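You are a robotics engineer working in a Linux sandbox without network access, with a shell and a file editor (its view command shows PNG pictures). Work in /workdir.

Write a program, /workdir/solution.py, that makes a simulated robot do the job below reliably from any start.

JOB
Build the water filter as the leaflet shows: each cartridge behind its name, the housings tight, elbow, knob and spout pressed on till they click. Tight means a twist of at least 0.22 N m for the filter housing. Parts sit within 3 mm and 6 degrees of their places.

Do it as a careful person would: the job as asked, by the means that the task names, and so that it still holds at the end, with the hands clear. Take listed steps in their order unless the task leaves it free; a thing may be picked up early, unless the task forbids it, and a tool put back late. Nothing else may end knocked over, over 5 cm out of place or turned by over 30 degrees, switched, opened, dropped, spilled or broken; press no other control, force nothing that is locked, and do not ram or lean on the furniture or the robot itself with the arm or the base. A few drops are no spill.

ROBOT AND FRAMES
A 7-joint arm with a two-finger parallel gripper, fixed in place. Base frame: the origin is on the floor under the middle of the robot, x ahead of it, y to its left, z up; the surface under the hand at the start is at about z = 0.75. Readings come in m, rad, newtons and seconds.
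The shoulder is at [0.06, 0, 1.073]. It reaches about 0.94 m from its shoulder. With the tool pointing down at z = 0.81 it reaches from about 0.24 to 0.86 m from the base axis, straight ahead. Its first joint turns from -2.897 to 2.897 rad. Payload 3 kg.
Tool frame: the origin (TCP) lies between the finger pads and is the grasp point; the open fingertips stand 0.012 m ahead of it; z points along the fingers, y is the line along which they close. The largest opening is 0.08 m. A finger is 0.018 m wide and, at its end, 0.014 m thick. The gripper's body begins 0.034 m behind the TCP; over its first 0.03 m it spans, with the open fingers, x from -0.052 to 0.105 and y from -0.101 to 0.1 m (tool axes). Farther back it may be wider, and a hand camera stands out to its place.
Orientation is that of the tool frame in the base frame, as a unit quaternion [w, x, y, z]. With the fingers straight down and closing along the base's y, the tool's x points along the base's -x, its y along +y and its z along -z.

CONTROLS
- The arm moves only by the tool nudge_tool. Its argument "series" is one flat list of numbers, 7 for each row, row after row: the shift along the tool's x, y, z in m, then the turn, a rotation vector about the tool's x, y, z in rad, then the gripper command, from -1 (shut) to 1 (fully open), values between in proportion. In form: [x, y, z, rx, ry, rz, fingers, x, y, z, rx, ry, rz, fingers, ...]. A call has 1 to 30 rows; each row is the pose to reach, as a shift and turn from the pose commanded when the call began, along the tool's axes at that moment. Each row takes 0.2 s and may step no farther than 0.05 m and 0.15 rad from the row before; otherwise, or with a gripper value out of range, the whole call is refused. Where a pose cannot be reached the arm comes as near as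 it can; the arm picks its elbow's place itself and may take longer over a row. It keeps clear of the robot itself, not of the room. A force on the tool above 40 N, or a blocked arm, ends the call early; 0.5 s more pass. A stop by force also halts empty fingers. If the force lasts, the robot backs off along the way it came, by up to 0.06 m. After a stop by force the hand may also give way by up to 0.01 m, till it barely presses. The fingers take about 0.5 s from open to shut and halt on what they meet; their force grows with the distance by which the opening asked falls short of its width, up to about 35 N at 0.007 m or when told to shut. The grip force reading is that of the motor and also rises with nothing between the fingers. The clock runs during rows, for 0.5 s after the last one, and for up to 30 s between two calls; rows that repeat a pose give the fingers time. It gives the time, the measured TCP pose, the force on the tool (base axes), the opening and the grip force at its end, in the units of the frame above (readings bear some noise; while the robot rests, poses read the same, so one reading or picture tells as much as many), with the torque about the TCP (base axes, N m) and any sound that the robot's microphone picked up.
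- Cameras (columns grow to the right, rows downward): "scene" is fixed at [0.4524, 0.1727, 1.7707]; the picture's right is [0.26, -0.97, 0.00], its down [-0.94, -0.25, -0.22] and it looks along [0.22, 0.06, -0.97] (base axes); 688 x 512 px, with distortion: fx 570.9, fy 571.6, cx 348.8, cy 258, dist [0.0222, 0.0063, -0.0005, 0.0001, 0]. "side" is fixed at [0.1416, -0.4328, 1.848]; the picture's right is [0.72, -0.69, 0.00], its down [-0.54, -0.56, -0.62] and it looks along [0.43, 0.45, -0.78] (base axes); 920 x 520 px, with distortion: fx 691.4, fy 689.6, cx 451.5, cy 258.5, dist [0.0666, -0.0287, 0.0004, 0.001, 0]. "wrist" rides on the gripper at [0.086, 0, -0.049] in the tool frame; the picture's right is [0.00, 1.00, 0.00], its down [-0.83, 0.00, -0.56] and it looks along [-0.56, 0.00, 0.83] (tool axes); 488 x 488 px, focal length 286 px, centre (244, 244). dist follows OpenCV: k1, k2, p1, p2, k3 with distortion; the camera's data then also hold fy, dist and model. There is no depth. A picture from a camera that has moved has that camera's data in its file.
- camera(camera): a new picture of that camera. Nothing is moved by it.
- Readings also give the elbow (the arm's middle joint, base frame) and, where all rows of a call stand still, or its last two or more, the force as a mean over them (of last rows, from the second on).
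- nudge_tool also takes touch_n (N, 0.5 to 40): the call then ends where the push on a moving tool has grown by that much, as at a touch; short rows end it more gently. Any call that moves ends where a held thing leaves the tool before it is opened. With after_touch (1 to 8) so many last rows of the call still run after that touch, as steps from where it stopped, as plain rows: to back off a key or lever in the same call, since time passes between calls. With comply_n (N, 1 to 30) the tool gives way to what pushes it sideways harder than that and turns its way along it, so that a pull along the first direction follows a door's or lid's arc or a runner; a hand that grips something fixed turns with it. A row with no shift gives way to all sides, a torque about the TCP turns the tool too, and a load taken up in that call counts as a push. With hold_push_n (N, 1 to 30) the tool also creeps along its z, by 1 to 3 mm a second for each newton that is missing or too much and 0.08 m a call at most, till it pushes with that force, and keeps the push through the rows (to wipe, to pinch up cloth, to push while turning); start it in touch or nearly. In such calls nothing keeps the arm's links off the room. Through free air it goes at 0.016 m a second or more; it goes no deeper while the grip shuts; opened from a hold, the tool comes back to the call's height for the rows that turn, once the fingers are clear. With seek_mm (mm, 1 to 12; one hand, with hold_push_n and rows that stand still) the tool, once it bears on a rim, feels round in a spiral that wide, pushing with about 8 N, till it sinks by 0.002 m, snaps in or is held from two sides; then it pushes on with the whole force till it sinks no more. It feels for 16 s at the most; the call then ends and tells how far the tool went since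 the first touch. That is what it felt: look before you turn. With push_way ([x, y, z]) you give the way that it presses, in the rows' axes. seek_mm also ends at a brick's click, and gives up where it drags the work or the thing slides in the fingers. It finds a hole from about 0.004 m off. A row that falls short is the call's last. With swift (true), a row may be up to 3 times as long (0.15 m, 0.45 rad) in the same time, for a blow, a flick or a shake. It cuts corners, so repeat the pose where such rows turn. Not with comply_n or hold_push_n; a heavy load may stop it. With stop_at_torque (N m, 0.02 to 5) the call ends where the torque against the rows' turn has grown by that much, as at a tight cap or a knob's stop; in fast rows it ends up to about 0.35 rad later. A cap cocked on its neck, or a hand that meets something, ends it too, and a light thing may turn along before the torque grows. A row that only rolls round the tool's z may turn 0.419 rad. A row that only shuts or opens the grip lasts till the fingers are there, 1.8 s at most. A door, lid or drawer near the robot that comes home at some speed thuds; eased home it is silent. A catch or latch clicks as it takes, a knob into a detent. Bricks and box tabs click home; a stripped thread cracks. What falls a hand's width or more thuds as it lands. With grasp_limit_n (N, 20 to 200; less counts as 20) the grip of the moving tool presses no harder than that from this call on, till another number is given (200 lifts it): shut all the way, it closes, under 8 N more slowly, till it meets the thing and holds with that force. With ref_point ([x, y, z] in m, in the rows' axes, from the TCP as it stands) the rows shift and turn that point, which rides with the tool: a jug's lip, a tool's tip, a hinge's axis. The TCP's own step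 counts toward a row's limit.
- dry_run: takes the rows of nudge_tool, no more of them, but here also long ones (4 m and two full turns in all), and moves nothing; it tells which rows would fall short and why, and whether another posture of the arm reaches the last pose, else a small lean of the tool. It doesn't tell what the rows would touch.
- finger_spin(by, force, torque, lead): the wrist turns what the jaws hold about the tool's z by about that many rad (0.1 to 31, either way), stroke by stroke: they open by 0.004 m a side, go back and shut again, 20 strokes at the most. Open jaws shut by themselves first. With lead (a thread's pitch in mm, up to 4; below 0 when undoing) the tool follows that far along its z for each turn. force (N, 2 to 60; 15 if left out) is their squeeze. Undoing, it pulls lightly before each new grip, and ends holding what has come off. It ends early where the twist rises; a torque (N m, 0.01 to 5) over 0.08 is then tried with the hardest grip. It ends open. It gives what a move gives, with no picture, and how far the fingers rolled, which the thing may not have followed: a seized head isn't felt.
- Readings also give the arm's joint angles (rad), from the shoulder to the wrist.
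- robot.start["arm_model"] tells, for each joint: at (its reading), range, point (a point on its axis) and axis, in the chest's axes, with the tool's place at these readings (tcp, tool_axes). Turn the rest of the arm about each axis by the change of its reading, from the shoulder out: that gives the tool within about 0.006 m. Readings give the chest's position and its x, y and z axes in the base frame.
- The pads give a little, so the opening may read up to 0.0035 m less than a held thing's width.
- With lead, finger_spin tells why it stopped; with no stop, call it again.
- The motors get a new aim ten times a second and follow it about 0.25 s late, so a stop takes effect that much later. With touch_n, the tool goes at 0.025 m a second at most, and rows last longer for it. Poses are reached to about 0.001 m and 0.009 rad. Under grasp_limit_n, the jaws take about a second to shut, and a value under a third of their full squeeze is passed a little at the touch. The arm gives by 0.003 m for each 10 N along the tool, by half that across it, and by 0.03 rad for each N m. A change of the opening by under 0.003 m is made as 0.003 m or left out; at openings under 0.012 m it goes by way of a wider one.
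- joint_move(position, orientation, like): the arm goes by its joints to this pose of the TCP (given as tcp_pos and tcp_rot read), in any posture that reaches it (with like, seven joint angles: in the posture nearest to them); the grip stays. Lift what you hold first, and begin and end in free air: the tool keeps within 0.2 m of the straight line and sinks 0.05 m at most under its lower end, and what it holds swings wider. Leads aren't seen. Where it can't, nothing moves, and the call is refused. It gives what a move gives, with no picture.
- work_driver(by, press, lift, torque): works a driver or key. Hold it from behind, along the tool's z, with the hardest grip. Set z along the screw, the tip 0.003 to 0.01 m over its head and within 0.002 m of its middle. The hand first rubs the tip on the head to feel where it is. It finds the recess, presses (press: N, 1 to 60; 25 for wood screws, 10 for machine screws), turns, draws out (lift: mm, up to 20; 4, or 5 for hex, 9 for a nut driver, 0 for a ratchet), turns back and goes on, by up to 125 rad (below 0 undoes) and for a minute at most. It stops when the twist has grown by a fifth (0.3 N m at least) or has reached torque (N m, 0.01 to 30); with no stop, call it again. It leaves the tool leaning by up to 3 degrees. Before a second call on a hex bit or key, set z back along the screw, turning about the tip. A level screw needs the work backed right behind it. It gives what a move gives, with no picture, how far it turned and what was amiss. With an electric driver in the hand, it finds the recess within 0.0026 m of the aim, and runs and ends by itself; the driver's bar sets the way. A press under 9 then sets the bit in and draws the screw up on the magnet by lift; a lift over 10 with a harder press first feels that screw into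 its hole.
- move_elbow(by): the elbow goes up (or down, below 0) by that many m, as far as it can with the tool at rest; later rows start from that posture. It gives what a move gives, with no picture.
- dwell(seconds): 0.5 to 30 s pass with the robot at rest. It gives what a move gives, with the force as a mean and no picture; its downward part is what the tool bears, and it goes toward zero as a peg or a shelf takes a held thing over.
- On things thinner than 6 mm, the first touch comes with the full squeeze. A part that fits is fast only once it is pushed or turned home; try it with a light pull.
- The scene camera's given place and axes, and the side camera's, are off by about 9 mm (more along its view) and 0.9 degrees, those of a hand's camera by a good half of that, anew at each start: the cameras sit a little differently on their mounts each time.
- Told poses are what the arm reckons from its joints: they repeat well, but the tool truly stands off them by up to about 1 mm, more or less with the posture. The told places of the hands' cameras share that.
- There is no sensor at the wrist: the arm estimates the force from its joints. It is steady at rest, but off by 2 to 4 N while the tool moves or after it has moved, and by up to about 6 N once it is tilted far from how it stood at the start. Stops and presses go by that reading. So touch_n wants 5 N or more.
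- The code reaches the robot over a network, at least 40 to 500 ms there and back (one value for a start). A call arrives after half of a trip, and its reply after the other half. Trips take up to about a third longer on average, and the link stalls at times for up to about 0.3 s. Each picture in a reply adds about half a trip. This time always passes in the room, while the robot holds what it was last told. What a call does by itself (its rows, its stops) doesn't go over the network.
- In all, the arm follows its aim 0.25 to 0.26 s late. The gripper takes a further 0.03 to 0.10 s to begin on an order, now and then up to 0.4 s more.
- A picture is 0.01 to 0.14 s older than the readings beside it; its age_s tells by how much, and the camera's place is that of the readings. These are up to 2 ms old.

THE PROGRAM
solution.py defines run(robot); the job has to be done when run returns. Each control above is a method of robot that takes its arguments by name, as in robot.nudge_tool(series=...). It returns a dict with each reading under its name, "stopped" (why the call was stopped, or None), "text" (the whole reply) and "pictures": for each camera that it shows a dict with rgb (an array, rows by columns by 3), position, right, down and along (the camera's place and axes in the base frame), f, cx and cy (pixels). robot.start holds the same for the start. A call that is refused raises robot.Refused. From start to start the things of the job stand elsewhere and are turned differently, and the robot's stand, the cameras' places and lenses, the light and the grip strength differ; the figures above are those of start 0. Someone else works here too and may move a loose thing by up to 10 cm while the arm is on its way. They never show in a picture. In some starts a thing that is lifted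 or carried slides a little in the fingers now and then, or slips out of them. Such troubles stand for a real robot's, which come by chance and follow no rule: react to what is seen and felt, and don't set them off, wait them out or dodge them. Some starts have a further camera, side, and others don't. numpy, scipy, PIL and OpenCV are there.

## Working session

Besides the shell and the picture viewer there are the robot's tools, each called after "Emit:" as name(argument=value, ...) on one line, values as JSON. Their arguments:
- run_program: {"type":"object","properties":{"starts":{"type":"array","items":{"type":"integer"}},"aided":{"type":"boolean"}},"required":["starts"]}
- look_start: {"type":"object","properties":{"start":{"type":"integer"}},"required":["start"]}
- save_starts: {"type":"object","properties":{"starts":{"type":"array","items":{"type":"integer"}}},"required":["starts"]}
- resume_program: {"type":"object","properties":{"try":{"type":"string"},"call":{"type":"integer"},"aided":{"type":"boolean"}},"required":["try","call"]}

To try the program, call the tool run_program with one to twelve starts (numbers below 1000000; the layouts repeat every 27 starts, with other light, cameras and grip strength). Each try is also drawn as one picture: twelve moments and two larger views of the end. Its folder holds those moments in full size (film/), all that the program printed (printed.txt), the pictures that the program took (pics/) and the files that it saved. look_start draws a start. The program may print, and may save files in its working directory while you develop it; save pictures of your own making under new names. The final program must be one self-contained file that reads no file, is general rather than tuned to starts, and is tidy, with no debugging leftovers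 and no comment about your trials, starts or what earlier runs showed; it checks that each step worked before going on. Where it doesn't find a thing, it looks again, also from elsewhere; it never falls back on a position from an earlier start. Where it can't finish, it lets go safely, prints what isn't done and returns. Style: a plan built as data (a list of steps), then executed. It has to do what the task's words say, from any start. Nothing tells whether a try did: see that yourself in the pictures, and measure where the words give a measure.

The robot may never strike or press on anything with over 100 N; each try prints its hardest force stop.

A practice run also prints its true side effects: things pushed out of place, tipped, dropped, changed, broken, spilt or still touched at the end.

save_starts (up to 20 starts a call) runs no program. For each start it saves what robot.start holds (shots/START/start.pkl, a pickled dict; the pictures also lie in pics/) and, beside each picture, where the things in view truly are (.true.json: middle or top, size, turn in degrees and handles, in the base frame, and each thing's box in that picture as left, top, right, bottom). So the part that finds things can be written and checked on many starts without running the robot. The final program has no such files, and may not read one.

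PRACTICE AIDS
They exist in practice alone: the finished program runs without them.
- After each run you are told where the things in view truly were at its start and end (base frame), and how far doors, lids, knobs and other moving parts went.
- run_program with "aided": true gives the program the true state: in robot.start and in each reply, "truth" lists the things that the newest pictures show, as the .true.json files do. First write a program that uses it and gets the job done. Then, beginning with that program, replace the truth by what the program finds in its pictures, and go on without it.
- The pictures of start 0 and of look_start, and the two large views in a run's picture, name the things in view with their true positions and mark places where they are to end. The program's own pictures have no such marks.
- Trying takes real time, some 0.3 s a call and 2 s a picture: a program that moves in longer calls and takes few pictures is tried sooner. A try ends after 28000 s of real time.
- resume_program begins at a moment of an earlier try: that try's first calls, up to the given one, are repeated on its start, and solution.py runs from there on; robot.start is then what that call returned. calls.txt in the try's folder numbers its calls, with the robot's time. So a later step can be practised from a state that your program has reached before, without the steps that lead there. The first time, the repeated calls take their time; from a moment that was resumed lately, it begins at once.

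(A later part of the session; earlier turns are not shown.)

```bash
cd /workdir && cat chk.py | head -60; ls runs/044_start149 | head; ls runs/044_start149/pics | wc -l; cat runs/044_start149/printed.txt; wc -l runs/044_start149/calls.txt; cat src/i_plan.py
```

```text
import numpy as np
# base(x,y,yaw) | sediment carbon mineral | rings | housings | elbow(x,y,yaw) knob spout(x,y,yaw)   (mm)
D={135:((642,200,-19),[(567,254),(651,225),(734,197)],[(568,255),(651,227),(734,198)],[(734,198),(567,254),(651,226)],(521,181,-20),(627,156),(721,96,-18)),
136:((648,100,-53),[(616,187),(670,117),(723,48)],[(616,188),(669,117),(723,48)],[(670,117),(617,187),(724,48)],(538,152,-52),(611,73),(656,-29,-53)),
137:((658,139,16),[(565,142),(651,166),(734,189)],[(565,143),(735,189),(651,166)],[(565,142),(650,166),(735,190)],(569,56,17),(670,95),(781,98,16)),
138:((584,76,155),[(652,14),(572,50),(493,87)],[(492,87),(573,50),(652,13)],[(573,50),(653,14),(493,87)],(706,82,156),(604,118),(517,187,155)),
139:((616,139,-45),[(574,222),(636,159),(698,98)],[(697,97),(636,159),(573,222)],[(635,159),(698,97),(573,221)],(499,176,-46),(583,107),(641,12,-45)),
140:((469,528,3),[(379,551),(467,556),(556,561)],[(555,561),(467,556),(380,552)],[(467,556),(380,551),(555,561)],(364,466,3),(471,482),(580,461,2)),
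141:((680,70,-23),[(609,130),(691,96),(771,61)],[(771,62),(609,130),(691,96)],[(690,96),(609,130),(772,61)],(558,60,-24),(662,27),(751,-39,-23)),
142:((664,40,85),[(629,-45),(636,42),(643,130)],[(643,131),(629,-45),(636,42)],[(636,43),(629,-45),(643,130)],(711,-72,86),(710,37),(745,142,85)),
143:((740,41,-97),[(779,125),(768,38),(758,-49)],[(768,39),(778,125),(758,-49)],[(778,125),(768,38),(757,-49)],(697,155,-97),(694,47),(655,-57,-97))}
def check(D):
  B=np.array([(-88,28),(0,28),(88,28)])
  for n,(b,c,r,h,e,k,s) in D.items():
    a=np.radians(b[2]); R=np.array([[np.cos(a),-np.sin(a)],[np.sin(a),np.cos(a)]]); L=lambda p:(np.array(p)[...,:2]-b[:2])@R
    near=lambda P:max(np.linalg.norm(L(P)-q,axis=1).min() for q in B)
    print(n,'cart %.1f ring %.1f hous %.1f'%(np.linalg.norm(L(c)-B,axis=1).max(),near(r),near(h)),'elbow %.1f knob %.1f spout %.1f'%tuple(np.linalg.norm(L(p)-q) for p,q in((e,(-108,-56.2)),(k,(0,-46)),(s,(108,-72.5)))),'turn',e[2]-b[2],s[2]-b[2])
if __name__=='__main__': check(D)
calls.txt
film
film.png
pics
printed.txt
solution.py
446
knob: it has slid in the fingers
knob: it did not find its way in
knob: it did not find its way in
knob: it did not find its way in
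knob: it did not find its way in
knob: it did not find its way in
Not done: knob, spout
1297 runs/044_start149/calls.txt


# ---------------------------------------------------------------------------------------------
# The plan and its execution
# ---------------------------------------------------------------------------------------------

ATTEMPTS = 16


class Step(NamedTuple):
    """A part and its seat on the base (mm).

    It is let go `release` above the seat, after going `depth` into or over what takes it.
    `fasten` takes it there from just above. `secure` follows, with `secure_grip`, once it is on
    its seat to within `leeway` (mm aside, mm above and degrees).
    """
    name: str
    kind: Kind
    at: tuple
    height: float
    depth: float
    fasten: Callable
    release: float = 0.0
    secure: Callable = None
    secure_grip: Grip = None
    leeway: tuple = (4, 12, 4.5)

    @property
    def seat(self):
        return pose_of(np.r_[self.at, self.height] * MM)

    def goal(self, base):
        return Place(base, shifted(self.seat, self.release * MM * Z), self.depth * MM)

    def misfit(self, base, thing):
        """How far a part is aside of the seat and above it, and by what angle it is turned."""
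        offset = between(base.pose @ self.seat, thing.pose)
        angle = np.arccos(min(offset[2, 2], 1)) if self.kind.round else length(turn_of(offset))
        return length(offset[:2, 3]), offset[2, 3], angle

    def is_engaged(self, base, thing):
        leeway = np.multiply(self.leeway, (MM, MM, DEG))
        return thing.found and thing.kind is self.kind and all(self.misfit(base, thing) < leeway)

    def is_home(self, base, thing):
        aside, above, angle = self.misfit(base, thing)
        return aside < 4 * MM and above < 2.8 * MM and angle < 4.5 * DEG


class Builder:
    """Carries out the steps of a plan, and checks each of them."""

    def __init__(self, robot, plan):
        self.robot, self.plan, self.to_do = robot, plan, list(plan)
        self.bench = Bench(robot, [Thing(step.name, step.kind) for step in plan])
        self.hand, self.arm = Hand(self.bench), self.bench.arm
        self.approved_site, self.tries_with_grip, self.hemmed_in = np.zeros(3), 0, set()

    def attempt(self, name, stage):
        """Repeats a stage until it tells of success."""
        troubled = False
        for _ in range(ATTEMPTS):
            try:
                if troubled:
                    self.hand.recover()
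                troubled = False
                if stage():
                    return True
            except (Mishap, self.robot.Refused) as trouble:
                print(f"{name}: {trouble}")
                if isinstance(trouble, Impasse):
                    break
                troubled = True
        return False

    def strain(self, shift):
        """The cost of the most awkward step that is left, with the base shifted."""
        trial, due, worst = copy.copy(self.bench), self.bench.due, 0.0
        trial.base = replace(trial.base, pose=shifted(trial.base.pose, shift))
        if due.astray:
            worst = Room(trial, due, aslant=True).rate(due.kind, [due.pose])[0].min() - 5
        for step in self.to_do:
            kind = replace(step.kind, grips=[step.secure_grip]) if step.secure else step.kind
            part = Thing(step.name, kind, found=True)
            trial.loose = [part]
            worst = max(worst, Route(trial, part, step.goal(trial.base)).direct.min())
            trial.join_to_base(part, step.seat)
        return min(worst, DEAD_END_COST)

    def better_site(self):
        """The shift of the base that is needed to reach its seats or a part behind it, if any."""
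        bench, base = self.bench, self.bench.base
        best, least = None, self.strain(np.zeros(3)) - 2.5
        relief, homeward = bench.relief(base), self.arm.linkage.azimuth(base.middle) + np.pi
        for distance in (0.04, 0.08, 0.12, 0.16):
            for veer in (0, -0.3, 0.3, -0.7, 0.7):
                shift = distance * heading(homeward + veer)
                swept = base.outline + np.linspace(shift / 4, shift, 4)[:, None]
                is_open = relief.is_bare(swept) and bench.indoors(swept, 0.01).all()
                if is_open and least > 3 + 15 * distance:
                    cost = self.strain(shift) + 15 * distance
                    if cost < least:
                        best, least = shift, cost
        return best

    def base_is_handy(self):
        """Tells whether the base stands well; if not, it is slid nearer."""
        bench, base = self.bench, self.bench.base
        bench.find_missing()
        if bench.due.astray or length(base.pose[:3, 3] - self.approved_site) > 0.015:
            shift = self.better_site()
            if shift is not None and self.hand.slide(base, shift, bench.locate(base)):
                bench.locate(base)
                return False
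            self.approved_site = base.pose[:3, 3].copy()
        return True

    def route(self, thing, via_stop=False):
        """The way of a part. One that is not yet due only goes aside, away from the one that is."""
        due = self.bench.due
        goal = next(step for step in self.to_do if step.kind is thing.kind).goal(self.bench.base)
        if thing is due:
            return Route(self.bench, thing, goal, via_stop)
        return Route(self.bench, thing, goal, via_stop=True, spare=due)

    def take(self, thing):
        """Grasps a part, if there is a grip that leads on."""
        views = self.bench.locate(thing)
        grip = self.route(thing).first_grip()
        if grip is not None:
            self.hand.grasp(thing, grip, views)
            self.tries_with_grip, self.arm.clicked = 0, False
        return grip is not None

    def take_or_make_room(self, thing):
        """Grasps a part. If it is hemmed in, its like go first; then a neighbour is taken away."""
        if self.take(thing):
            return

        def leeway(other):
            offsets = other.outline - thing.middle
            return (length(offsets[:, :2]) - 0.6 * offsets[:, 2]).min()

        if thing in self.hemmed_in:
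            for other in sorted(self.bench.loose, key=leeway):
                if other is not thing and leeway(other) < 0.04 and self.take(other):
                    return
        self.hemmed_in.add(thing)
        self.bench.loose.sort(key=lambda each: each is thing)
        raise Mishap("no grip leads to its place")

    def deliver(self, via_stop=False):
        """Takes the held part to its place and tells so, or else to a stop on the way."""
        bench, hand, thing = self.bench, self.hand, self.bench.held
        self.tries_with_grip += 1
        bench.find_missing()
        route = self.route(thing, via_stop or self.tries_with_grip % 4 == 0)
        place = route.destination()
        hand.bring(place)
        if place.carrier is not bench.base:
            hand.stand(place)
            return False
        self.to_do[0].fasten(hand, place)
        if (thing.pose - route.goal.pose)[2, 3] < 6 * MM:
            thing.pose = route.goal.pose
        return True

    def inspect(self, thing):
        """Looks at a part on its seat from two sides, to see how it sits."""
        bench, base = self.bench, self.bench.base
        thing.pose = base.pose @ bench.seat
        views = [bench.look_at_thing(thing)]
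        views.append(bench.look_at_thing(thing, views))
        base.found = bench.refine(base, views).support > 0.3
        thing.found = bench.is_seated(thing, views, least_support=0.4)
        if not thing.found:
            raise Mishap("it is not to be seen in its place")

    def reopen(self):
        """Lists the steps of uncovered cartridges anew, for a falling part may have hit them."""
        bench = self.bench
        for thing, seat in bench.fitted[::-1]:
            step = next(step for step in self.plan if step.kind is thing.kind)
            above = placed(bench.base.pose @ seat, [0.1 * Z])
            if step.fasten is Hand.stand and not hidden(above, above[0] + Z, bench.bodies()).any():
                bench.part_from_base(thing)
                self.to_do.insert(0, step)
        bench.upset = False

    def advance(self):
        """Takes the next part one stage on. Tells whether it is now home."""
        bench, base, step = self.bench, self.bench.base, self.to_do[0]
        thing = next(each for each in bench.loose if each.kind is step.kind)
        bench.due, bench.seat, pressed = thing, step.seat, step.fasten is Hand.press
        if not bench.held and not self.base_is_handy():
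            return False
        self.to_do.sort(key=lambda each: not each.is_engaged(base, thing))
        if bench.upset and not bench.held:
            self.reopen()
        if step is not self.to_do[0]:
            return False
        if not bench.held and not step.is_engaged(base, thing):
            self.take_or_make_room(thing)
            self.hand.lift()
        if bench.held:
            if not self.deliver():
                return False
        elif pressed and not self.arm.clicked:
            if not self.take(thing):
                raise Mishap("there is no grip to press it with")
            self.hand.press(step.goal(base))
        if step.secure and step.is_engaged(base, thing):
            step.secure(self.hand, thing, base.pose @ step.seat)
        self.inspect(thing)
        if not step.is_home(base, thing) or pressed and not self.arm.clicked:
            return False
        bench.join_to_base(thing, step.seat)
        return True

    def do(self, step):
        self.bench.tried.clear()
        return self.attempt(step.name, self.advance)

    def build(self):
        if (self.attempt("looking round", self.bench.survey)
                and self.attempt("looking closer", self.bench.look_closer)):
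            for _ in range(3 * len(self.plan)):
                if not self.to_do or not self.do(self.to_do[0]):
                    return
                self.to_do.pop(0)

    def withdraw(self):
        """Puts down what the hand still holds, and takes the hand clear."""
        bench, arm = self.bench, self.arm

        def put_aside():
            if bench.held:
                self.deliver(via_stop=True)
            return True

        def leave():
            if bench.held:
                arm.feel(shifted(arm.pose, (TABLE - arm.pose[2, 3]) * Z))
                self.hand.let_go()
            return not self.hand.rise(max(TABLE + 0.28 - arm.pose[2, 3], 0.01))

        self.attempt("putting down", put_aside)
        self.attempt("withdrawing", leave)


PLAN = [
    *(Step("seal ring", RING, boss, PLATE_TOP, 0, Hand.drop, release=17,
           secure=Hand.pat_down, secure_grip=SEAL_PRESS, leeway=(21, 19, 40)) for boss in BOSSES),
    Step("sediment cartridge", SEDIMENT, BOSSES[0], BOSS_TOP, 16, Hand.stand),
    Step("carbon cartridge", CARBON, BOSSES[1], BOSS_TOP, 16, Hand.stand),
    Step("mineral cartridge", MINERAL, BOSSES[2], BOSS_TOP, 16, Hand.stand),
    *(Step("housing", HOUSING, boss, 32, 94, Hand.cover, release=6,
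           secure=Hand.tighten, secure_grip=CAP_GRIP) for boss in BOSSES),
    Step("elbow", ELBOW, INLET, 30, 14, Hand.press),
    Step("knob", KNOB, VALVE, 33.3, 12, Hand.press),
    Step("spout", SPOUT, OUTLET, 30, 14, Hand.press),
]


def run(robot):
    builder = Builder(robot, PLAN)
    builder.build()
    builder.withdraw()
    if builder.to_do:
        print("Not done:", ", ".join(step.name for step in builder.to_do))
    else:
        print("The water filter is built.")
```

View /workdir/runs/044_start149/film.png

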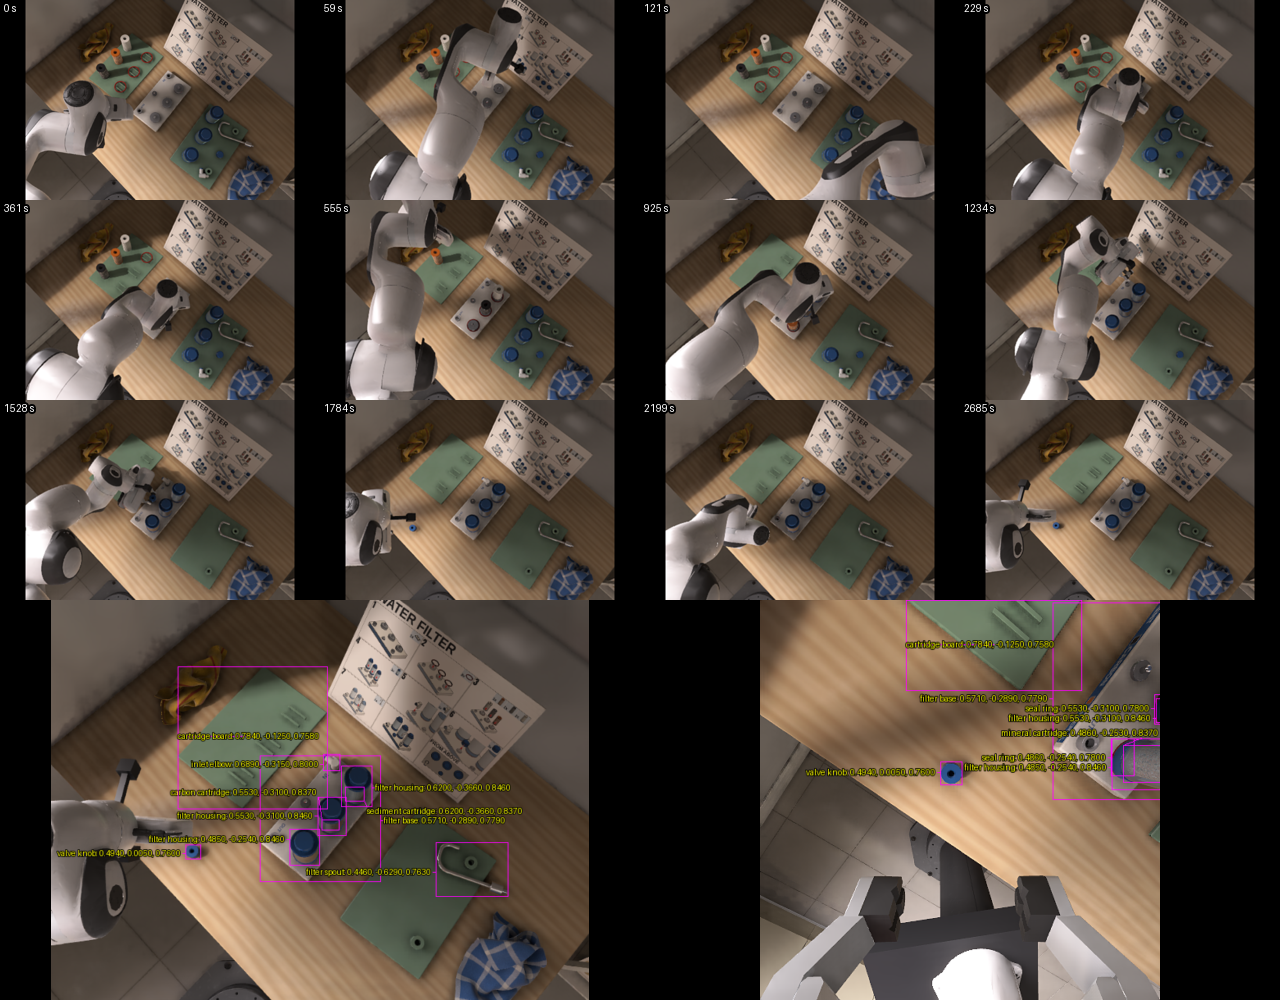

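```bash
cd /workdir && cat src/h_hand.py; wc -l src/*.py
```

```text
# ---------------------------------------------------------------------------------------------
# Taking, carrying and fastening
# ---------------------------------------------------------------------------------------------

TIGHTENING_TORQUE = 0.32
THREAD_PITCH = 3.0
PROBES = [*(4 * MM * circle(Z, 6)), *(7.5 * MM * circle(Z, 10))]
SLIDES = [np.array([aside * MM, 0, down * MM, 0, pitch * DEG, 0]) for aside, down, pitch in (
    (0, 0, 0), (0, 6, 0), (0, 12, 0), (0, 18, 0), (0, 25, 0), (-6, 0, 0), (6, 0, 0),
    (0, 0, -8), (0, 0, 8), (0, 0, -16), (0, 0, 16))]


class Hold:
    """Follows a part in the fingers by how its look changes from the moment of the grasp.

    A part is taken to slide downward, unless the picture shows that it turned or went aside.
    A long slide is readily believed only of a big part, whose outline cannot be mistaken."""

    TURNS = np.array([2, 3, 3]) * DEG

    def __init__(self, kind, in_hand, tool, view):
        self.shape, self.downward = kind.shape, self.downward_in(tool)
        self.is_big = kind.round and kind.shape.size > 0.04
        self.lever = length(placed(in_hand, kind.shape.outline)).max()
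        first = self.appearance(tool @ in_hand, tool, view, (2 * MM, 2 * MM), self.TURNS)
        self.bias, self.clarity = between(first.pose, tool @ in_hand), first.support

    @staticmethod
    def downward_in(tool):
        return np.arctan2(-tool[2, 0], -tool[2, 2])

    def appearance(self, pose, tool, view, leeway, turns, slide=None):
        """The fit to a view: a close one, or a loose one that begins with the part slid."""
        pivot = tool @ turned(Y, self.downward)
        if slide is not None and self.is_big:
            pose, slide = shifted(pose, slide[2] * pivot[:3, 2]), slide * [1, 1, 0, 1, 1, 1]
        guess = Guess(Body(self.shape, pose), pivot, [leeway[0], 0.5 * MM, leeway[1], *turns])
        if slide is not None:
            guess.change, guess.doubt = slide, guess.doubt * [1, 1, 2, 1, 3, 1]
        fit([view], [guess], blur=2 if slide is None else 6)
        return guess

    def update(self, in_hand, tool, view):
        """The part's pose in the tool's frame, given where it was before."""
        swing, self.downward = self.downward_in(tool) - self.downward, self.downward_in(tool)
        across_sight = length(unit(tool[:3, 3] - view.eye)[:2])
        likely = (0.03 + np.array([np.sin(swing) ** 2, 2 * across_sight ** 6])) * MM
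        pose = tool @ in_hand @ np.linalg.inv(self.bias)
        best = self.appearance(pose, tool, view, likely, [0.4 * MM / self.lever] * 3)
        for leeway, slides, gain in ((likely, [None], 0.08), (likely, SLIDES, 0.1),
                                     ((3 * MM, 2 * MM), SLIDES, 0.3)):
            if best.support < self.clarity - gain:
                rival = max((self.appearance(pose, tool, view, leeway, self.TURNS, slide)
                             for slide in slides), key=lambda guess: guess.support)
                if rival.support > best.support + gain:
                    best = rival
        if best.support < support([view], Body(self.shape, pose)) + 0.15:
            return in_hand
        return between(tool, best.pose @ self.bias)


class Hand:
    """What the hand can do with things. Each action checks itself, and raises Mishap if amiss."""

    def __init__(self, bench):
        self.bench, self.arm, self.hold = bench, bench.arm, None

    def approach(self, thing, grip, views):
        """Brings the open fingers round a thing, after a last look from just before it."""
        bench, arm = self.bench, self.arm
        bench.tried.append(thing.pose @ grip.tool)
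        arm.set_fingers(grip.opening)
        bench.go(thing.pose @ grip.tool @ BACK_OUT)
        view = bench.snap()
        bench.refine(thing, [*views, view], 2 * MM)
        if bench.support(thing, [view]) < 0.25:
            thing.found = False
            raise Mishap("it is not where it was seen")
        tool = thing.pose @ grip.tool
        arm.move_freely(tool @ pose_of(-0.03 * Z))
        if arm.feel(tool) > 2.5 * MM:
            arm.move(tool @ BACK_OUT)
            raise Mishap("the fingers met something on their way to it")

    def grasp(self, thing, grip, views):
        bench, arm = self.bench, self.arm
        self.approach(thing, grip, views)
        arm.set_fingers(0)
        if abs(arm.width - grip.width) > 3 * MM:
            self.back_out(grip.opening)
            raise Mishap("the fingers did not close on it as they should")
        bench.held, bench.grip = thing, grip
        self.hold = Hold(thing.kind, bench.in_hand, arm.pose, bench.snap())

    def rise(self, height):
        arm = self.arm
        return arm.move(arm.within_reach(shifted(arm.pose, height * Z)), 0.006)

    def back_out(self, opening):
        arm = self.arm
        arm.set_fingers(opening)
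        arm.expect_free(arm.move(arm.within_reach(arm.pose @ BACK_OUT), 0.008))

    def let_go(self, opening=None):
        bench, thing = self.bench, self.bench.held
        thing.pose, thing.astray, bench.held = self.arm.pose @ bench.in_hand, False, None
        self.back_out(opening or bench.grip.opening)

    def check_hold(self, view):
        """Sees how the part sits in the fingers. Returns how far it has strayed."""
        bench, before = self.bench, self.bench.load()
        in_hand = self.hold.update(bench.in_hand, self.arm.pose, view)
        bench.grip = bench.grip._replace(tool=np.linalg.inv(in_hand))
        return length(bench.load() - before).max()

    def lift(self):
        """Lifts the part off its place. If it slides through the fingers, it is put back."""
        bench, arm = self.bench, self.arm
        start, grip = arm.pose, bench.grip
        arm.expect_free(self.rise(0.025))
        self.check_hold(bench.snap())
        if length((bench.in_hand @ grip.tool)[:3, 3]) > 10 * MM:
            arm.feel(start)
            self.let_go()
            raise Mishap("it slid through the fingers as it was lifted")

    def over(self, place, height):
        """The tool's pose that has the part at some height over a place."""
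        return shifted(place.pose, height * Z) @ self.bench.grip.tool

    def aim(self, place):
        """Checks by sight both the hold and the thing that the part is to go on."""
        bench, view = self.bench, self.bench.snap()
        if self.check_hold(view) > 6 * MM:
            raise Mishap("it has slid in the fingers")
        if place.carrier and bench.share_in_sight(place.carrier, view) > 0.1:
            bench.refine(place.carrier, [view], 2 * MM)
            if bench.support(place.carrier, [view]) < 0.25:
                place.carrier.found = False
                raise Mishap(f"the {place.carrier.name} is not where it was seen")

    def bring(self, place):
        """Carries the part to just above a place."""
        bench, arm = self.bench, self.arm
        bench.tried.append(self.over(place, 0))
        low = self.over(place, place.depth + 5 * MM)
        outline = np.vstack([placed(low, np.vstack([HAND, bench.load()])),
                             *finger_points(low[None], arm.width)])
        bench.go(arm.within_reach(shifted(low, max(bench.relief().lift_to_clear(outline), 0) * Z)))
        self.aim(place)
        arm.move_freely(self.over(place, place.depth + 5 * MM), 0.01)
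        self.aim(place)
        arm.move_freely(self.over(place, place.depth + 4 * MM))

    def drop(self, place):
        """Lets a ring fall over its boss; the fingers part no more than the pin allows."""
        self.arm.feel(self.over(place, 0))
        self.let_go(9 * MM)

    def height_over(self, place):
        return (self.arm.pose - self.over(place, 0))[2, 3]

    def lower(self, place):
        """Lowers the part until it bears on something. Tells whether it went in."""
        arm = self.arm
        arm.feel(shifted(arm.pose, -(self.height_over(place) + 4 * MM) * Z), 6)
        if self.height_over(place) > 4 * MM and not arm.clicked:
            arm.push_down(8, 3 * MM)
        return self.height_over(place) < 6.5 * MM or arm.clicked

    def insert(self, place):
        """Lowers the part into a place; if it lands on the rim, it is tried a little aside."""
        if self.lower(place):
            return
        for aside in placed(turned(Z, len(self.bench.tried)), PROBES):
            self.rise(4 * MM)
            self.arm.move_freely(shifted(self.over(place, place.depth + 4 * MM), aside))
            self.arm.feel(shifted(self.arm.pose, -8 * MM * Z), 6)
            if self.height_over(place) < place.depth - 2.5 * MM and self.lower(place):
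                return
        raise Mishap("it did not find its way in")

    def stand(self, place):
        """Lowers the part until it stands, and lets go."""
        if place.depth:
            self.insert(place)
        elif self.arm.feel(self.over(place, -4 * MM)) > 10 * MM:
            raise Mishap("it came to rest too high")
        self.let_go()

    def cover(self, place):
        """Lowers a housing over its cartridge and lets go; a push could jam it on the thread."""
        arm = self.arm
        if arm.feel(self.over(place, 12 * MM)) > 3 * MM:
            raise Mishap("it caught on its way down")
        self.aim(place)
        arm.move(self.over(place, 11 * MM))
        arm.feel(self.over(place, -4 * MM))
        self.let_go()

    def press(self, place):
        """Pushes the part in, harder each time, until it clicks, and lets go."""
        self.insert(place)
        for force, seek in ((16, 0), (24, 0), (30, 3 * MM), (30, 0)):
            if not self.arm.clicked:
                self.arm.push_down(force, seek)
        if not self.arm.clicked:
            raise Mishap("it did not click")
        self.let_go()

    def straddle(self, tools, costs, opening):
        """Takes the open fingers down to the cheapest of some tool poses, and returns it."""
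        if not np.isfinite(costs).any():
            raise Mishap("its seat is out of reach")
        tool = tools[np.argmin(costs)]
        self.bench.tried.append(tool)
        self.arm.set_fingers(opening)
        self.bench.go(tool @ BACK_OUT)
        if self.arm.feel(tool) > 2.5 * MM:
            raise Mishap("the fingers met something on their way down")
        return tool

    def unhook(self, thing, seat, aside):
        """Pushes a ring that hangs on the pin, some way aside, back over its boss."""
        bench, arm = self.bench, self.arm
        tools = shifted(seat, aside / 2 - 2.3 * MM * Z) @ SPINS @ SEAL_PRESS.tool
        costs = Room(bench, thing).costs(tools, np.full(len(tools), 0.08))
        tool = self.straddle(tools, costs - 100 * (tools[:, :3, 1] @ unit(aside)) ** 2, 0.08)
        arm.feel(shifted(tool, -aside / 2))
        arm.set_fingers(SEAL_PRESS.width + 11 * MM)
        self.back_out(SEAL_PRESS.opening)

    def pat_down(self, thing, seat):
        """Centres a ring on its boss and presses it down on both sides, for it may hang askew."""
        bench, arm = self.bench, self.arm
        aside = (thing.pose - seat)[:3, 3] * [1, 1, 0]
        if length(aside) > 7 * MM:
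            self.unhook(thing, seat, aside)
        slope = thing.pose[:3, 2] - Z
        across = unit(slope) if length(slope) > 6 * DEG else arm.pose[:3, 1]
        tools = seat @ SPINS @ SEAL_PRESS.tool
        costs = Room(bench, thing, bench.base).costs(tools, np.full(len(tools), SEAL_PRESS.opening))
        costs -= 20 * (tools[:, :3, 1] @ across) ** 2 + tools[:, :3, 1] @ arm.pose[:3, 1]
        tool = self.straddle(tools, costs, SEAL_PRESS.opening)
        arm.set_fingers(SEAL_PRESS.width + 10 * MM)
        arm.move_freely(shifted(tool, 18 * MM * Z), 0.006)
        arm.set_fingers(SEAL_PRESS.width)
        arm.feel(tool, stride=0.0015)
        self.back_out(SEAL_PRESS.width + 4 * MM)

    def tighten(self, thing, seat):
        """Screws a standing housing down until the twist is reached."""
        bench, arm = self.bench, self.arm
        tools = shifted(seat, (thing.pose - seat)[2, 3] * Z) @ SPINS @ CAP_GRIP.tool
        costs = Room(bench, thing).costs(tools, np.full(len(tools), CAP_GRIP.opening))
        self.straddle(tools, costs, CAP_GRIP.opening)
        for _ in range(3):
            stopped = arm.note(bench.robot.finger_spin(by=16, force=30, torque=TIGHTENING_TORQUE,
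                                                       lead=THREAD_PITCH))
            if stopped:
                break
        self.back_out(CAP_GRIP.opening)
        if "rose to the torque" not in (stopped or ""):
            raise Mishap(f"it did not come tight ({stopped})")

    def slide(self, thing, shift, views):
        """Slides a thing along the table, and tells whether there was a grip to do it with."""
        bench, arm = self.bench, self.arm
        (costs,), _ = Room(bench).rate(thing.kind, [thing.pose])
        costs += [grip.cost for grip in thing.kind.grips]
        if not np.isfinite(costs).any():
            return False
        grip = thing.kind.grips[np.argmin(costs)]
        self.grasp(thing, grip, views)
        try:
            arm.expect_free(arm.move(shifted(arm.pose, shift), 0.005))
        finally:
            self.let_go()
        return True

    def recover(self):
        """Gets the hand back into free air, and notes whether and how it still holds its part."""
        bench, arm = self.bench, self.arm
        if bench.held and arm.width < bench.grip.width / 2:
            lost, bench.held = bench.held, None
            lost.pose, lost.found = arm.pose @ bench.in_hand, False
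            arm.note(bench.robot.dwell(seconds=2))
        self.rise(0.025)
        if bench.held:
            self.check_hold(bench.snap())
   111 src/a_frames.py
   293 src/b_parts.py
   323 src/c_arm.py
   320 src/d_view.py
   143 src/e_search.py
   477 src/f_bench.py
   188 src/g_route.py
   292 src/h_hand.py
   272 src/i_plan.py
  2419 total
```

```bash
cd /workdir && cat montage.py; cat src/b_parts.py | sed -n 1,293p | grep -n -i -A28 "def knob\|^KNOB" | head -90; grep -n "camera" runs/044_start149/calls.txt | awk -F'[ :]+' '{print}' | sed -n '150,446p' | cut -c1-70 | awk 'NR%6==0'; ls runs/044_start149/pics | tail -5
```

```text
import pickle,cv2,numpy as np,sys
def load(i): return pickle.load(open(f'shots/{i}/start.pkl','rb'))
def mont(ims,cols,w=None):
    h=max(i.shape[0] for i in ims); W=max(i.shape[1] for i in ims)
    rows=(len(ims)+cols-1)//cols
    M=np.zeros((rows*h,cols*W,3),np.uint8)
    for k,i in enumerate(ims):
        if i.ndim==2: i=np.dstack([i]*3)
        M[k//cols*h:k//cols*h+i.shape[0],k%cols*W:k%cols*W+i.shape[1]]=i
    return M
def save(n,im): cv2.imwrite('viz/'+n+'.png',im[...,::-1] if im.ndim==3 else im)
if __name__=='__main__':
    for g in range(3):
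        save(f'sc{g}',mont([load(i)['pictures']['scene']['rgb'] for i in range(9*g,9*g+9)],3))
    for i in range(40):
        s=load(i); print(i,s['tcp_pos'],s['tcp_rot'],s['chest position'],{c:(p['rgb'].shape[:2],p['f'],np.round(p['position'],2).tolist()) for c,p in s['pictures'].items()})
249:KNOB = Kind(
250-    Shape([upright(0, 18.5, 14.7, "blue"), upright(18.5, 20, 14.7, "blue", "", top_radius=13),
251-           mark(0, 4.2)]),
252-    likely=0.45, rests=(np.eye(4), lying(14.6), pose_of(20 * MM * Z, np.pi * Y)),
253-    slants=(40, 65, 115, 140), round=True, squat=True, spacing=3 * MM,
254-    grips=grips_at((0, 0, 10), Y, 29.3, range(-150, 151, 10), clearance=8, backs=(4.5, 7, 9)))
255-
256-ELBOW = Kind(
257-    Shape([upright(0, 1.8, 4.3, "", "a", top_radius=6), upright(1.8, 14, 6, "white", "s"),
258-           upright(14, 40, 9.5, "white"), Cone((0, -6, 32), (0, -26, 32), 8, 8, "white", "bs"),
259-           Cone((0, -26, 32), (0, -30, 32), 7, 7, "blue", "bs")]),
260-    rests=(np.eye(4), lying(9.5), lying(9.5, -1), pose_of(40 * MM * Z, np.pi * Y)),
261-    slants=(-135, -55, 55, 135),
262-    grips=both_ways((0, 0, 30), X, 19, LEANS, clearance=8, backs=(0, 3))
263-    + both_ways((0, -10.2, 32), Y, 39.5, STEEP_LEANS, cost=1.0, clearance=7, backs=(5, 8, 11))
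264-    + both_ways((0, -10.2, 29), Y, 39.5, (-150, -135, 135, 150), cost=1.0, clearance=7,
265-                backs=(6, 9, 12))
266-    + while_lying(9.5, [((36, -10.2), Y, 39.5), ((20, 0), X, 40), ((20, 5), X, 40),
267-                        ((32, -23), X, 16)], cost=1.0)
268-    + while_lying(9.5, [((20, 0), X, 40)], 2.0, (-30, 30)),
269-    likely=0.38, spacing=3 * MM, play=(2 * MM, 4 * DEG), faults=TWISTED, stemmed=True, squat=True)
270-
271-SPOUT_RISE = [(0, -30 + 30 * np.cos(a), 135 + 30 * np.sin(a)) for a in spread(0, np.pi / 2, 0.3)]
272-SPOUT_FALL = [(0, -42 - 19 * np.sin(a), 146 + 19 * np.cos(a)) for a in spread(0, np.pi / 2, 0.4)]
273-TUBE = 4.75
274-SPOUT = Kind(
275-    Shape([upright(0, 1.8, 4.3, "", "a", top_radius=6), upright(1.8, 14, 6, "chrome", "s"),
276-           upright(14, 40, 12.8, "grey"), upright(40, 135, TUBE, "chrome", "s"),
277-           *pipe(SPOUT_RISE[:-1], TUBE, "chrome"),
883:883 1856.6 s camera
903:903 1922.2 s camera
932:932 1987.0 s camera
952:952 2031.3 s camera
972:972 2091.4 s camera
1004:1004 2164.0 s camera
1025:1025 2224.7 s camera
1043:1043 2279.6 s camera
1072:1072 2342.2 s camera
1096:1096 2397.9 s camera
1119:1119 2445.5 s camera
992_wrist.png
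994_wrist.json
994_wrist.png
997_wrist.json
997_wrist.png
```

```bash
cd /workdir && cat src/f_bench.py
```

```text
# ---------------------------------------------------------------------------------------------
# The table as the robot knows it
# ---------------------------------------------------------------------------------------------

@dataclass(eq=False)
class Thing:
    """`pose` is where it was last seen, and `found` whether it is believed to be there still.

    A thing that has gone `astray` may lean or lie on others. After `misses` of a whole search,
    it is sought from other places, and less is asked of its likeness."""
    name: str
    kind: Kind
    pose: np.ndarray = None
    found: bool = False
    astray: bool = False
    misses: int = 0

    @property
    def likely(self):
        return self.kind.likely * (0.8 if self.misses > 1 else 1.0)

    @property
    def body(self):
        return Body(self.kind.shape, self.pose)

    @property
    def middle(self):
        return placed(self.pose, self.kind.shape.middle[None])[0]

    @property
    def outline(self):
        return placed(self.pose, self.kind.shape.outline)

    def spans(self, places, margin=0.0):
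        """Which places lie over its slab."""
        local = placed(np.linalg.inv(self.pose), places)
        return (abs(local[:, :2]) < self.kind.shape.slab[:2] + margin).all(1)

    def guess(self, slack=8 * MM):
        """That it rests about where it was last seen."""
        rise, tilt = (6 * MM, 10 * DEG) if self.astray else self.kind.play
        turn = 1e-4 if self.kind.spins_freely(self.pose) else slack / self.kind.shape.size
        return Guess(self.body, pose_of(self.middle), [slack, slack, rise, tilt, tilt, turn])


CAMERA = np.array([0.086, 0, -0.049])
SIGHT = unit(np.array([-0.36, 0, 0.93]))


def sightings():
    """Tool poses at the origin that look down on a place from all sides, at several slants."""
    downs = [-Z] + [np.sin(slant) * heading(side) - np.cos(slant) * Z
                    for slant in (18 * DEG, 34 * DEG) for side in np.arange(0, 360, 45) * DEG]
    tools = []
    for upright_tool in SPINS[::2] @ DOWNWARD:
        sight = upright_tool[:3, :3] @ SIGHT
        tools += [turned(unit(np.cross(sight, down)), np.arccos(min(sight @ down, 1)))
                  @ upright_tool for down in downs]
    return np.array(tools)


SIGHTINGS = sightings()


class Bench:
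    """Looks at the table and keeps track of everything on it."""

    def __init__(self, robot, parts):
        self.robot, self.arm, self.mount = robot, Arm(robot), Mount()
        self.base, self.loose, self.fitted = Thing("base", BASE), list(parts), ()
        self.boards = [Thing("board", BOARD), Thing("board", BOARD)]
        self.tray, self.holders = None, []
        self.due, self.seat, self.upset = None, None, False
        self.held, self.grip, self.tried = None, None, []
        self.heaps, self.clear = np.empty((2, 0, 3))
        self.fence = np.array([[1, 0, -2.0]])

    # What is known ---------------------------------------------------------------------------

    def things(self, *without):
        return [thing for thing in (self.base, *self.loose, *self.boards)
                if thing.found and thing not in without]

    @property
    def in_hand(self):
        """The pose of what the hand holds, in the tool's frame."""
        return np.linalg.inv(self.grip.tool)

    def bodies(self, *without):
        if self.held:
            self.held.pose = self.arm.pose @ self.in_hand
        return [thing.body for thing in self.things(*without)]

    def load(self):
        """The outline of what the hand holds, in the tool's frame."""
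        return placed(self.in_hand, self.held.kind.shape.outline) if self.held else np.empty((0, 3))

    def relief(self, *without, heaps=True, wary=True, pins=False):
        """The height map. A wary one is high everywhere while anything is unaccounted for."""
        points = [skins(self.bodies(self.held, *without)), [[0.5, 0, TABLE]], *[self.heaps] * heaps]
        if pins:
            points.append(placed(self.base.pose, PINS.skin))
        complete = all(thing.found for thing in (self.base, *self.loose))
        return Relief(np.vstack(points), TABLE + 0.19 if wary and not complete else TABLE)

    def indoors(self, outlines, margin=0.04):
        """Which outlines stay over the table as far as it was seen; beyond may be walls."""
        return (outlines[..., :2] @ self.fence[:, :2].T + self.fence[:, 2]).max((-1, -2)) < -margin

    def join_to_base(self, thing, seat):
        self.loose.remove(thing)
        self.fitted += ((thing, seat),)
        self.base.kind = replace(BASE, shape=self.base.kind.shape.joined(thing.kind.shape, seat))

    def part_from_base(self, thing):
        """Counts a fitted part among the loose ones again."""
        fitted, self.fitted, self.base.kind = self.fitted, (), BASE
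        for part, seat in fitted:
            part.pose = self.base.pose @ seat
            self.loose.append(part)
            if part is not thing:
                self.join_to_base(part, seat)

    # Looking ---------------------------------------------------------------------------------

    def go(self, tool):
        relief, load = self.relief(), self.load()
        self.arm.unwind(relief, load)
        self.arm.travel(tool, relief, load)

    def snap(self):
        fingers = finger_points(self.arm.pose[None], self.arm.width)[0]
        picture = self.robot.camera(camera="wrist")["pictures"]["wrist"]
        return View(picture, self.mount, np.split(fingers, 2))

    def look_at(self, points, distance, earlier=(), subject=None, roll=None):
        """A view of the points from a free and easy place, and from a new side if possible.

        `roll` asks for a spin of the hand, from the one that has the camera toward the robot."""
        linkage, target = self.arm.linkage, (points.min(0) + points.max(0)) / 2
        tools = np.tile(SIGHTINGS, (3, 1, 1))
        distances = distance + np.repeat([0, 0.06, 0.14], len(SIGHTINGS))
        sights = tools[:, :3, :3] @ SIGHT
        eyes = target - distances[:, None] * sights
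        tools[:, :3, 3] = eyes - tools[:, :3, :3] @ CAMERA
        joints, margins, forearms = linkage.solve(tools)
        outlines = np.concatenate([placed(tools, np.vstack([HAND[::3], self.load()])), forearms,
                                   finger_points(tools, self.arm.width)[:, ::3]], 1)
        leans, spins = lean_and_spin(tools)
        costs = (20 * (distances - distance) + 2 * length(leans) ** 2
                 + 0.3 * abs(joints[:, 6] - self.arm.reading["joint angles"][6])
                 + 60 * np.maximum(linkage.stretch(tools) - Linkage.EASY_REACH, 0)
                 + 100 * (margins < 0.15) + 1000 * (self.relief().gap(outlines) < 20 * MM)
                 + 1000 * ~self.indoors(outlines[:, ::5]))
        if roll is not None:
            costs += 2 * wrapped(spins - linkage.azimuth(target) - roll) ** 2
        for view in earlier:
            costs += 5 * np.exp(-(length(unit(target - view.eye) - sights) / 0.45) ** 2)
        others, best = self.bodies(subject, self.held), np.argsort(costs)[:60]
        costs = costs[best] + [12 * hidden(some(points, 60), eyes[k], others).mean() for k in best]
        if costs.min() >= 1000:
            raise Mishap("there is no room to look from")
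        self.go(self.arm.within_reach(tools[best[np.argmin(costs)]]))
        return self.snap()

    def look_at_thing(self, thing, earlier=(), roll=None):
        distance = 0.25 + 0.35 * thing.kind.shape.size
        return self.look_at(thing.outline, distance, earlier, thing, roll)

    def evidence(self, views, thing, on_base=False):
        """What the views say about one thing, given all the others."""
        if thing in self.boards:
            known = skins(board.body for board in self.boards if board.found and board is not thing)
            return [Evidence(view, known) for view in views]
        if not on_base or self.base not in self.things(thing):
            return [Evidence(view, skins(self.bodies(thing, *self.boards))) for view in views]
        base, flat = skins([self.base.body]), self.base.kind.shape.skin[:, 2] == PLATE_TOP * MM
        known = np.vstack([skins(self.bodies(thing, self.base, *self.boards)), base[~flat]])
        return [Evidence(view, known, base[flat]) for view in views]

    def evidence_at(self, views, thing):
        """What the views say about a thing about the place where it is believed to be."""
        on_base = self.base.found and self.base.spans(thing.middle[None], 0.02)[0]
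        return self.evidence(views, thing, on_base)

    def likeness(self, thing, views):
        return likeness(self.evidence_at(views, thing), thing.body)

    def overlap(self, thing):
        """A measure of how much of a part would lie inside other things at a pose."""
        shape, relief = thing.kind.shape, self.relief(thing, heaps=False, wary=False)
        return lambda pose: relief.buried(placed(pose, shape.outline)) if shape.slab is None else 0

    def merit(self, thing, guess, evidence, lenience=1.0):
        """How good a fit of the thing is; zero if it cannot be the thing."""
        shape, score = thing.kind.shape, likeness(evidence, guess.body)
        if score < lenience * thing.likely:
            return 0.0
        if shape.slab is None and (guess.support < lenience * 0.42
                                   or self.overlap(thing)(guess.pose) > 0.3):
            return 0.0
        middle = replace(thing, pose=guess.pose).middle
        if any(other.kind is thing.kind and length(other.middle - middle) < 6 * MM
               for other in self.things(thing)):
            return 0.0
        return score + 0.5 * guess.support

    def refine(self, thing, views, slack=8 * MM, blur=4.0):
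        """Fits a thing to the views."""
        guess = thing.guess(slack)
        fit(views, [guess], self.bodies(thing), blur)
        self.rest(thing, guess.pose)
        return guess

    def rest(self, thing, pose):
        """Gives a thing a pose, raised by as much as a part would stick in the table or a board."""
        points = placed(pose, thing.kind.shape.skin)
        floor = np.full(len(points), TABLE)
        for board in self.things(self.base, *self.loose):
            floor[board.spans(points, -4 * MM)] = TABLE + board.kind.shape.slab[2]
        sunk = np.clip((floor - points[:, 2]).max(), 0, 4 * MM)
        thing.pose = shifted(pose, sunk * Z) if thing in self.loose else pose

    def support(self, thing, views):
        return support(views, thing.body, self.bodies(thing))

    # Finding things --------------------------------------------------------------------------

    def grounds(self, thing, on_base, allowed):
        """The heights at which a thing may rest, each with a test of the places that it spans."""
        slabs = [slab for slab in ([self.base] if on_base else self.boards)
                 if slab.found and thing.kind.shape.slab is None]

        def on_table(places):
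            return allowed(places) & ~np.any([slab.spans(places, -0.03) for slab in slabs], 0)

        return [(TABLE, on_table)] * (not on_base) + [
            (TABLE + slab.kind.shape.slab[2],
             lambda places, slab=slab: allowed(places) & slab.spans(places, 0.03))
            for slab in slabs]

    def search(self, thing, views, near=None, within=0.2, leaning=False):
        """The pose at which the views show a thing best, if they show it, and its merit."""
        def allowed(places):
            inside = abs(self.arm.linkage.radius(places) - 0.6) < 0.37
            return inside if near is None else inside & (length((places - near)[:, :2]) < within)

        kind, others, overlap = thing.kind, self.bodies(thing), self.overlap(thing)
        rests, best, most = kind.leaning_rests if leaning else kind.rests, None, 0.0
        for on_base in (False, True):
            grounds = self.grounds(thing, on_base, allowed)
            if grounds and best is None:
                evidence = self.evidence(views, thing, on_base)
                for pose in candidates(evidence, kind, rests, grounds, overlap, 5):
                    guess = replace(thing, pose=pose).guess(3 * kind.spacing)
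                    fit(views, [guess], others, blur=kind.spacing / (0.75 * MM))
                    merit = self.merit(thing, guess, evidence)
                    if merit > most:
                        best, most = guess.pose, merit
        return best, most

    def spot(self, thing, views, near=None, leaning=False):
        """Takes a thing's pose from the views, and tells whether they show it."""
        pose, _ = self.search(thing, views, near, leaning=leaning)
        thing.found = pose is not None
        if thing.found:
            thing.pose = pose
        return thing.found

    def is_seated(self, thing, views, least_support=0.47, within=np.inf):
        """Whether the views show the part that is due on its seat; if so, it gets that pose.

        The seat counts only `within` some distance of the part's last place."""
        if thing is not self.due or not self.base.found:
            return False
        seat, others = self.base.pose @ self.seat, self.bodies(thing)
        if length((thing.pose - seat)[:2, 3]) > within:
            return False
        doubt = [1.5 * MM, 1.5 * MM, thing.kind.rise, 1.5 * DEG, 1.5 * DEG, 4 * DEG]
        guesses = [Guess(Body(thing.kind.shape, pose), pose, doubt)
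                   for pose in seat @ np.array([np.eye(4), *thing.kind.faults])]
        for guess in guesses:
            fit(views, [guess], others)
        best = max(guesses, key=lambda guess: guess.support + 0.01 * (guess is guesses[0]))
        if best.support < least_support or colouring(views, best.body, others) < 0.3:
            return False
        thing.pose, thing.found = best.pose, True
        return True

    def find(self, thing):
        """Looks for a thing about its last place, and then all over the table."""
        thing.found, thing.astray, self.upset, views = False, thing in self.loose, True, []
        if thing.pose is not None:
            near = np.r_[thing.middle[:2], TABLE + 0.02]
            for _ in range(4):
                views.append(self.look_at(near + 0.08 * circle(Z, 20), 0.34, views))
                if len(views) > 1 and self.spot(thing, views, near):
                    return views
            if self.is_seated(thing, views) or self.spot(thing, views, near, leaning=True):
                return views
        for depth in (0.0, -0.2, 0.12):
            views += self.sweep(depth, 0.3 + 0.07 * thing.misses)
            if self.spot(thing, views):
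                return views
        thing.misses += 1
        raise (Mishap if thing.misses < 4 else Impasse)(f"the {thing.name} is nowhere to be seen")

    def find_missing(self):
        for thing in (self.base, *self.loose):
            if not thing.found:
                self.find(thing)

    def locate(self, thing):
        """Makes sure of a thing and its neighbours with a fresh look; returns the views."""
        for _ in range(4):
            self.find_missing()
            views = [self.look_at_thing(thing)]
            if thing.astray or not thing.kind.round:
                views.append(self.look_at_thing(thing, views))
            if not self.has_stayed(thing, views):
                views = self.find(thing)[-2:]
                views.append(self.look_at_thing(thing, views))
                thing.found = self.has_stayed(thing, views)
            self.review(views[-1], thing)
            if all(each.found for each in (self.base, *self.loose)):
                return views
        raise Mishap(f"the {thing.name} could not be made out")

    def has_stayed(self, thing, views):
        """Whether the views show a thing about where it was. Its pose is brought up to date."""
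        if self.is_seated(thing, views, within=10 * MM):
            return True
        before, guess = thing.middle, self.refine(thing, views, 4 * MM)
        merit = self.merit(thing, guess, self.evidence_at(views, thing), lenience=0.85)
        rival, rival_merit = self.search(thing, views, before, 0.15)
        if rival_merit > merit + 0.04:
            self.rest(thing, rival)
        return max(merit, rival_merit) > 0 and length(thing.middle - before) < 0.02

    def share_in_sight(self, thing, view):
        points = thing.outline
        return (view.shows(points) & ~hidden(points, view.eye, self.bodies(thing))).mean()

    def review(self, view, *without):
        """Notices which things in plain sight are no longer where they were."""
        for thing in self.things(self.held, *self.boards, *without):
            if self.share_in_sight(thing, view) > 0.6 and length(thing.middle - view.eye) < 0.45:
                if self.likeness(thing, [view]) < 0.75 * thing.likely:
                    thing.found = False

    # Getting to know the table ---------------------------------------------------------------

    def work_area(self):
        """Places on the table where the fixed camera sees the green of the boards."""
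        for camera in ("scene", "side"):
            if camera in self.robot.start["pictures"]:
                view = View(self.robot.start["pictures"][camera], Mount())
                red, green, blue = cv2.split(np.log(view.blurred(2) + 8))
                mask = ndimage.binary_opening(green - np.maximum(red, blue) > 0.05, iterations=3)
                places = view.onto_level(np.argwhere(mask)[:, ::-1], TABLE)
                places = places[self.arm.linkage.radius(places) < 1.0]
                if len(places) > 300:
                    return places
        return np.array([0.6 * heading(angle) + TABLE * Z for angle in spread(-0.9, 0.9, 0.1)])

    def sweep(self, depth=0.0, wider=0.0):
        """Views along a line across the work area, `depth` beyond its middle.

        Those at its ends are drawn in until the hand is over the table."""
        linkage, places = self.arm.linkage, self.work_area()
        low, high = np.percentile(linkage.azimuth(places), [3, 97])
        ahead, foot = (low + high) / 2, np.r_[linkage.shoulder[:2], TABLE]
        depth += np.percentile((places - foot) @ heading(ahead), [3, 97]).mean() + 0.04

        def station(azimuth):
            radius = min(depth / np.cos(min(abs(azimuth - ahead), 1.0)), 0.85)
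            target = foot + radius * heading(azimuth)
            tool = turned(Z, (ahead + azimuth) / 2) @ turned(Y, 0.25) @ DOWNWARD
            focus = CAMERA + 0.4 * unit(SIGHT - 0.22 * X)
            return self.arm.within_reach(shifted(tool, target - tool[:3, :3] @ focus))

        views = []
        for azimuth in spread(low + 0.12 - wider, high - 0.12 + wider, 0.17 / depth):
            tool = next((tool for tool in map(station, np.linspace(azimuth, ahead, 20)[:8])
                         if self.indoors(placed(tool, HAND))), None)
            if tool is not None:
                self.go(tool)
                views.append(self.snap())
        return views

    def map_table(self, views):
        """Notes where the table ends, where it is clear, and heaps for what else lies on it."""
        axis, known = np.arange(-1.2, 1.2, 0.01), skins(self.bodies(*self.boards))
        cells = lattice(axis, axis, [TABLE])
        seen, ground = np.zeros((2, len(cells)))
        for view in views:
            close = length(cells - view.eye) < 0.62
            evidence, where = Evidence(view, known), view.index(view.project(cells[close]))
            seen[close] += evidence.free[where]
            ground[close] += evidence.colour("ground")[where]
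        bare, covered = (np.reshape(mask, (len(axis), -1)) for mask in (
            ground > 0.35 * seen, (seen > 0) & (ground <= 0.35 * seen)))
        areas = ndimage.label(ndimage.binary_opening(bare, iterations=2))[0].ravel()
        sizes = np.bincount(areas)
        table = cells[(areas > 0) & (sizes[areas] > 0.2 * sizes[1:].max(initial=0))]
        self.fence = ConvexHull(np.vstack([table, 0.35 * circle(Z, 12)])[:, :2]).equations
        covered = ndimage.binary_opening(covered, iterations=1)
        inward = 0.01 * ndimage.distance_transform_edt(~bare).ravel()
        heaps = (cells + np.minimum(1.5 * inward, 0.27)[:, None] * Z)[
            covered.ravel() & (self.arm.linkage.radius(cells) > 0.45)
            & self.indoors(cells[:, None], -0.01)]
        self.heaps = (heaps[:, None] + lattice((-4, 0, 4), (-4, 0, 4), [0]) * MM).reshape(-1, 3)
        self.clear = cells[ndimage.binary_erosion(bare, iterations=6).ravel()]

    def calibrate(self):
        """Learns the camera's offset by fitting the base to views from all round."""
        for _ in range(3):
            views = []
            for roll in (1.5, 0, -1.5, -2.7):
                views.append(self.look_at_thing(self.base, views, roll))
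            if self.spot(self.base, views[-2:]):
                guess = self.base.guess(15 * MM)
                fit(views, [guess], blur=8, mount=self.mount)
                self.base.pose = guess.pose
                if min(self.support(self.base, [view]) for view in views) > 0.3:
                    return views
                self.mount.offset = np.eye(4)
            else:
                self.find(self.base)
        raise Mishap("the base could not be made out from close by")

    def note_holders(self):
        """The housings' board has two holders along the side that the housings leave free."""
        housings = [thing.middle for thing in self.things() if thing.kind is HOUSING]
        boards = [board for board in self.boards
                  if housings and board.found and board.spans(np.array(housings)).sum() > 1]
        if boards:
            self.tray = tray = boards[0]
            row, robot = placed(np.linalg.inv(tray.pose),
                                [np.median(housings, 0), self.arm.linkage.shoulder])
            self.holders = [pose_of(np.multiply(at, [-np.sign(robot[0]), -np.sign(row[1]), 1]) * MM)
                            for at in HOLDERS]
            for holder in self.holders:
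                tray.kind = replace(tray.kind, shape=tray.kind.shape.joined(HOLDER, holder))

    def survey(self):
        """Finds the base, the boards and the parts."""
        wide = self.sweep()
        self.mount.balance(wide)
        self.map_table(wide)
        if not self.spot(self.base, wide):
            wide = self.find(self.base)
        around, close = self.calibrate(), []
        for board in self.boards:
            if self.spot(board, wide + around):
                for roll in (-1.5, 1.5):
                    close.append(
                        self.look_at(board.outline + 0.03 * Z, 0.33, close[-1:], board, roll))
        for thing in sorted(self.loose, key=lambda part: -part.kind.shape.size * part.kind.round):
            self.spot(thing, close + wide)
        self.note_holders()
        things = self.things()
        guesses = [thing.guess() for thing in things]
        fit(around + close, guesses, blur=2, mount=self.mount)
        for thing, guess in zip(things, guesses):
            thing.pose = guess.pose
        self.map_table(wide + around + close)
        return True

    def look_closer(self):
        """Finds what the survey has missed, and sees how the parts in the holders are turned."""
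        for thing in self.loose:
            if thing.kind.stemmed:
                self.locate(thing)
        return True
```

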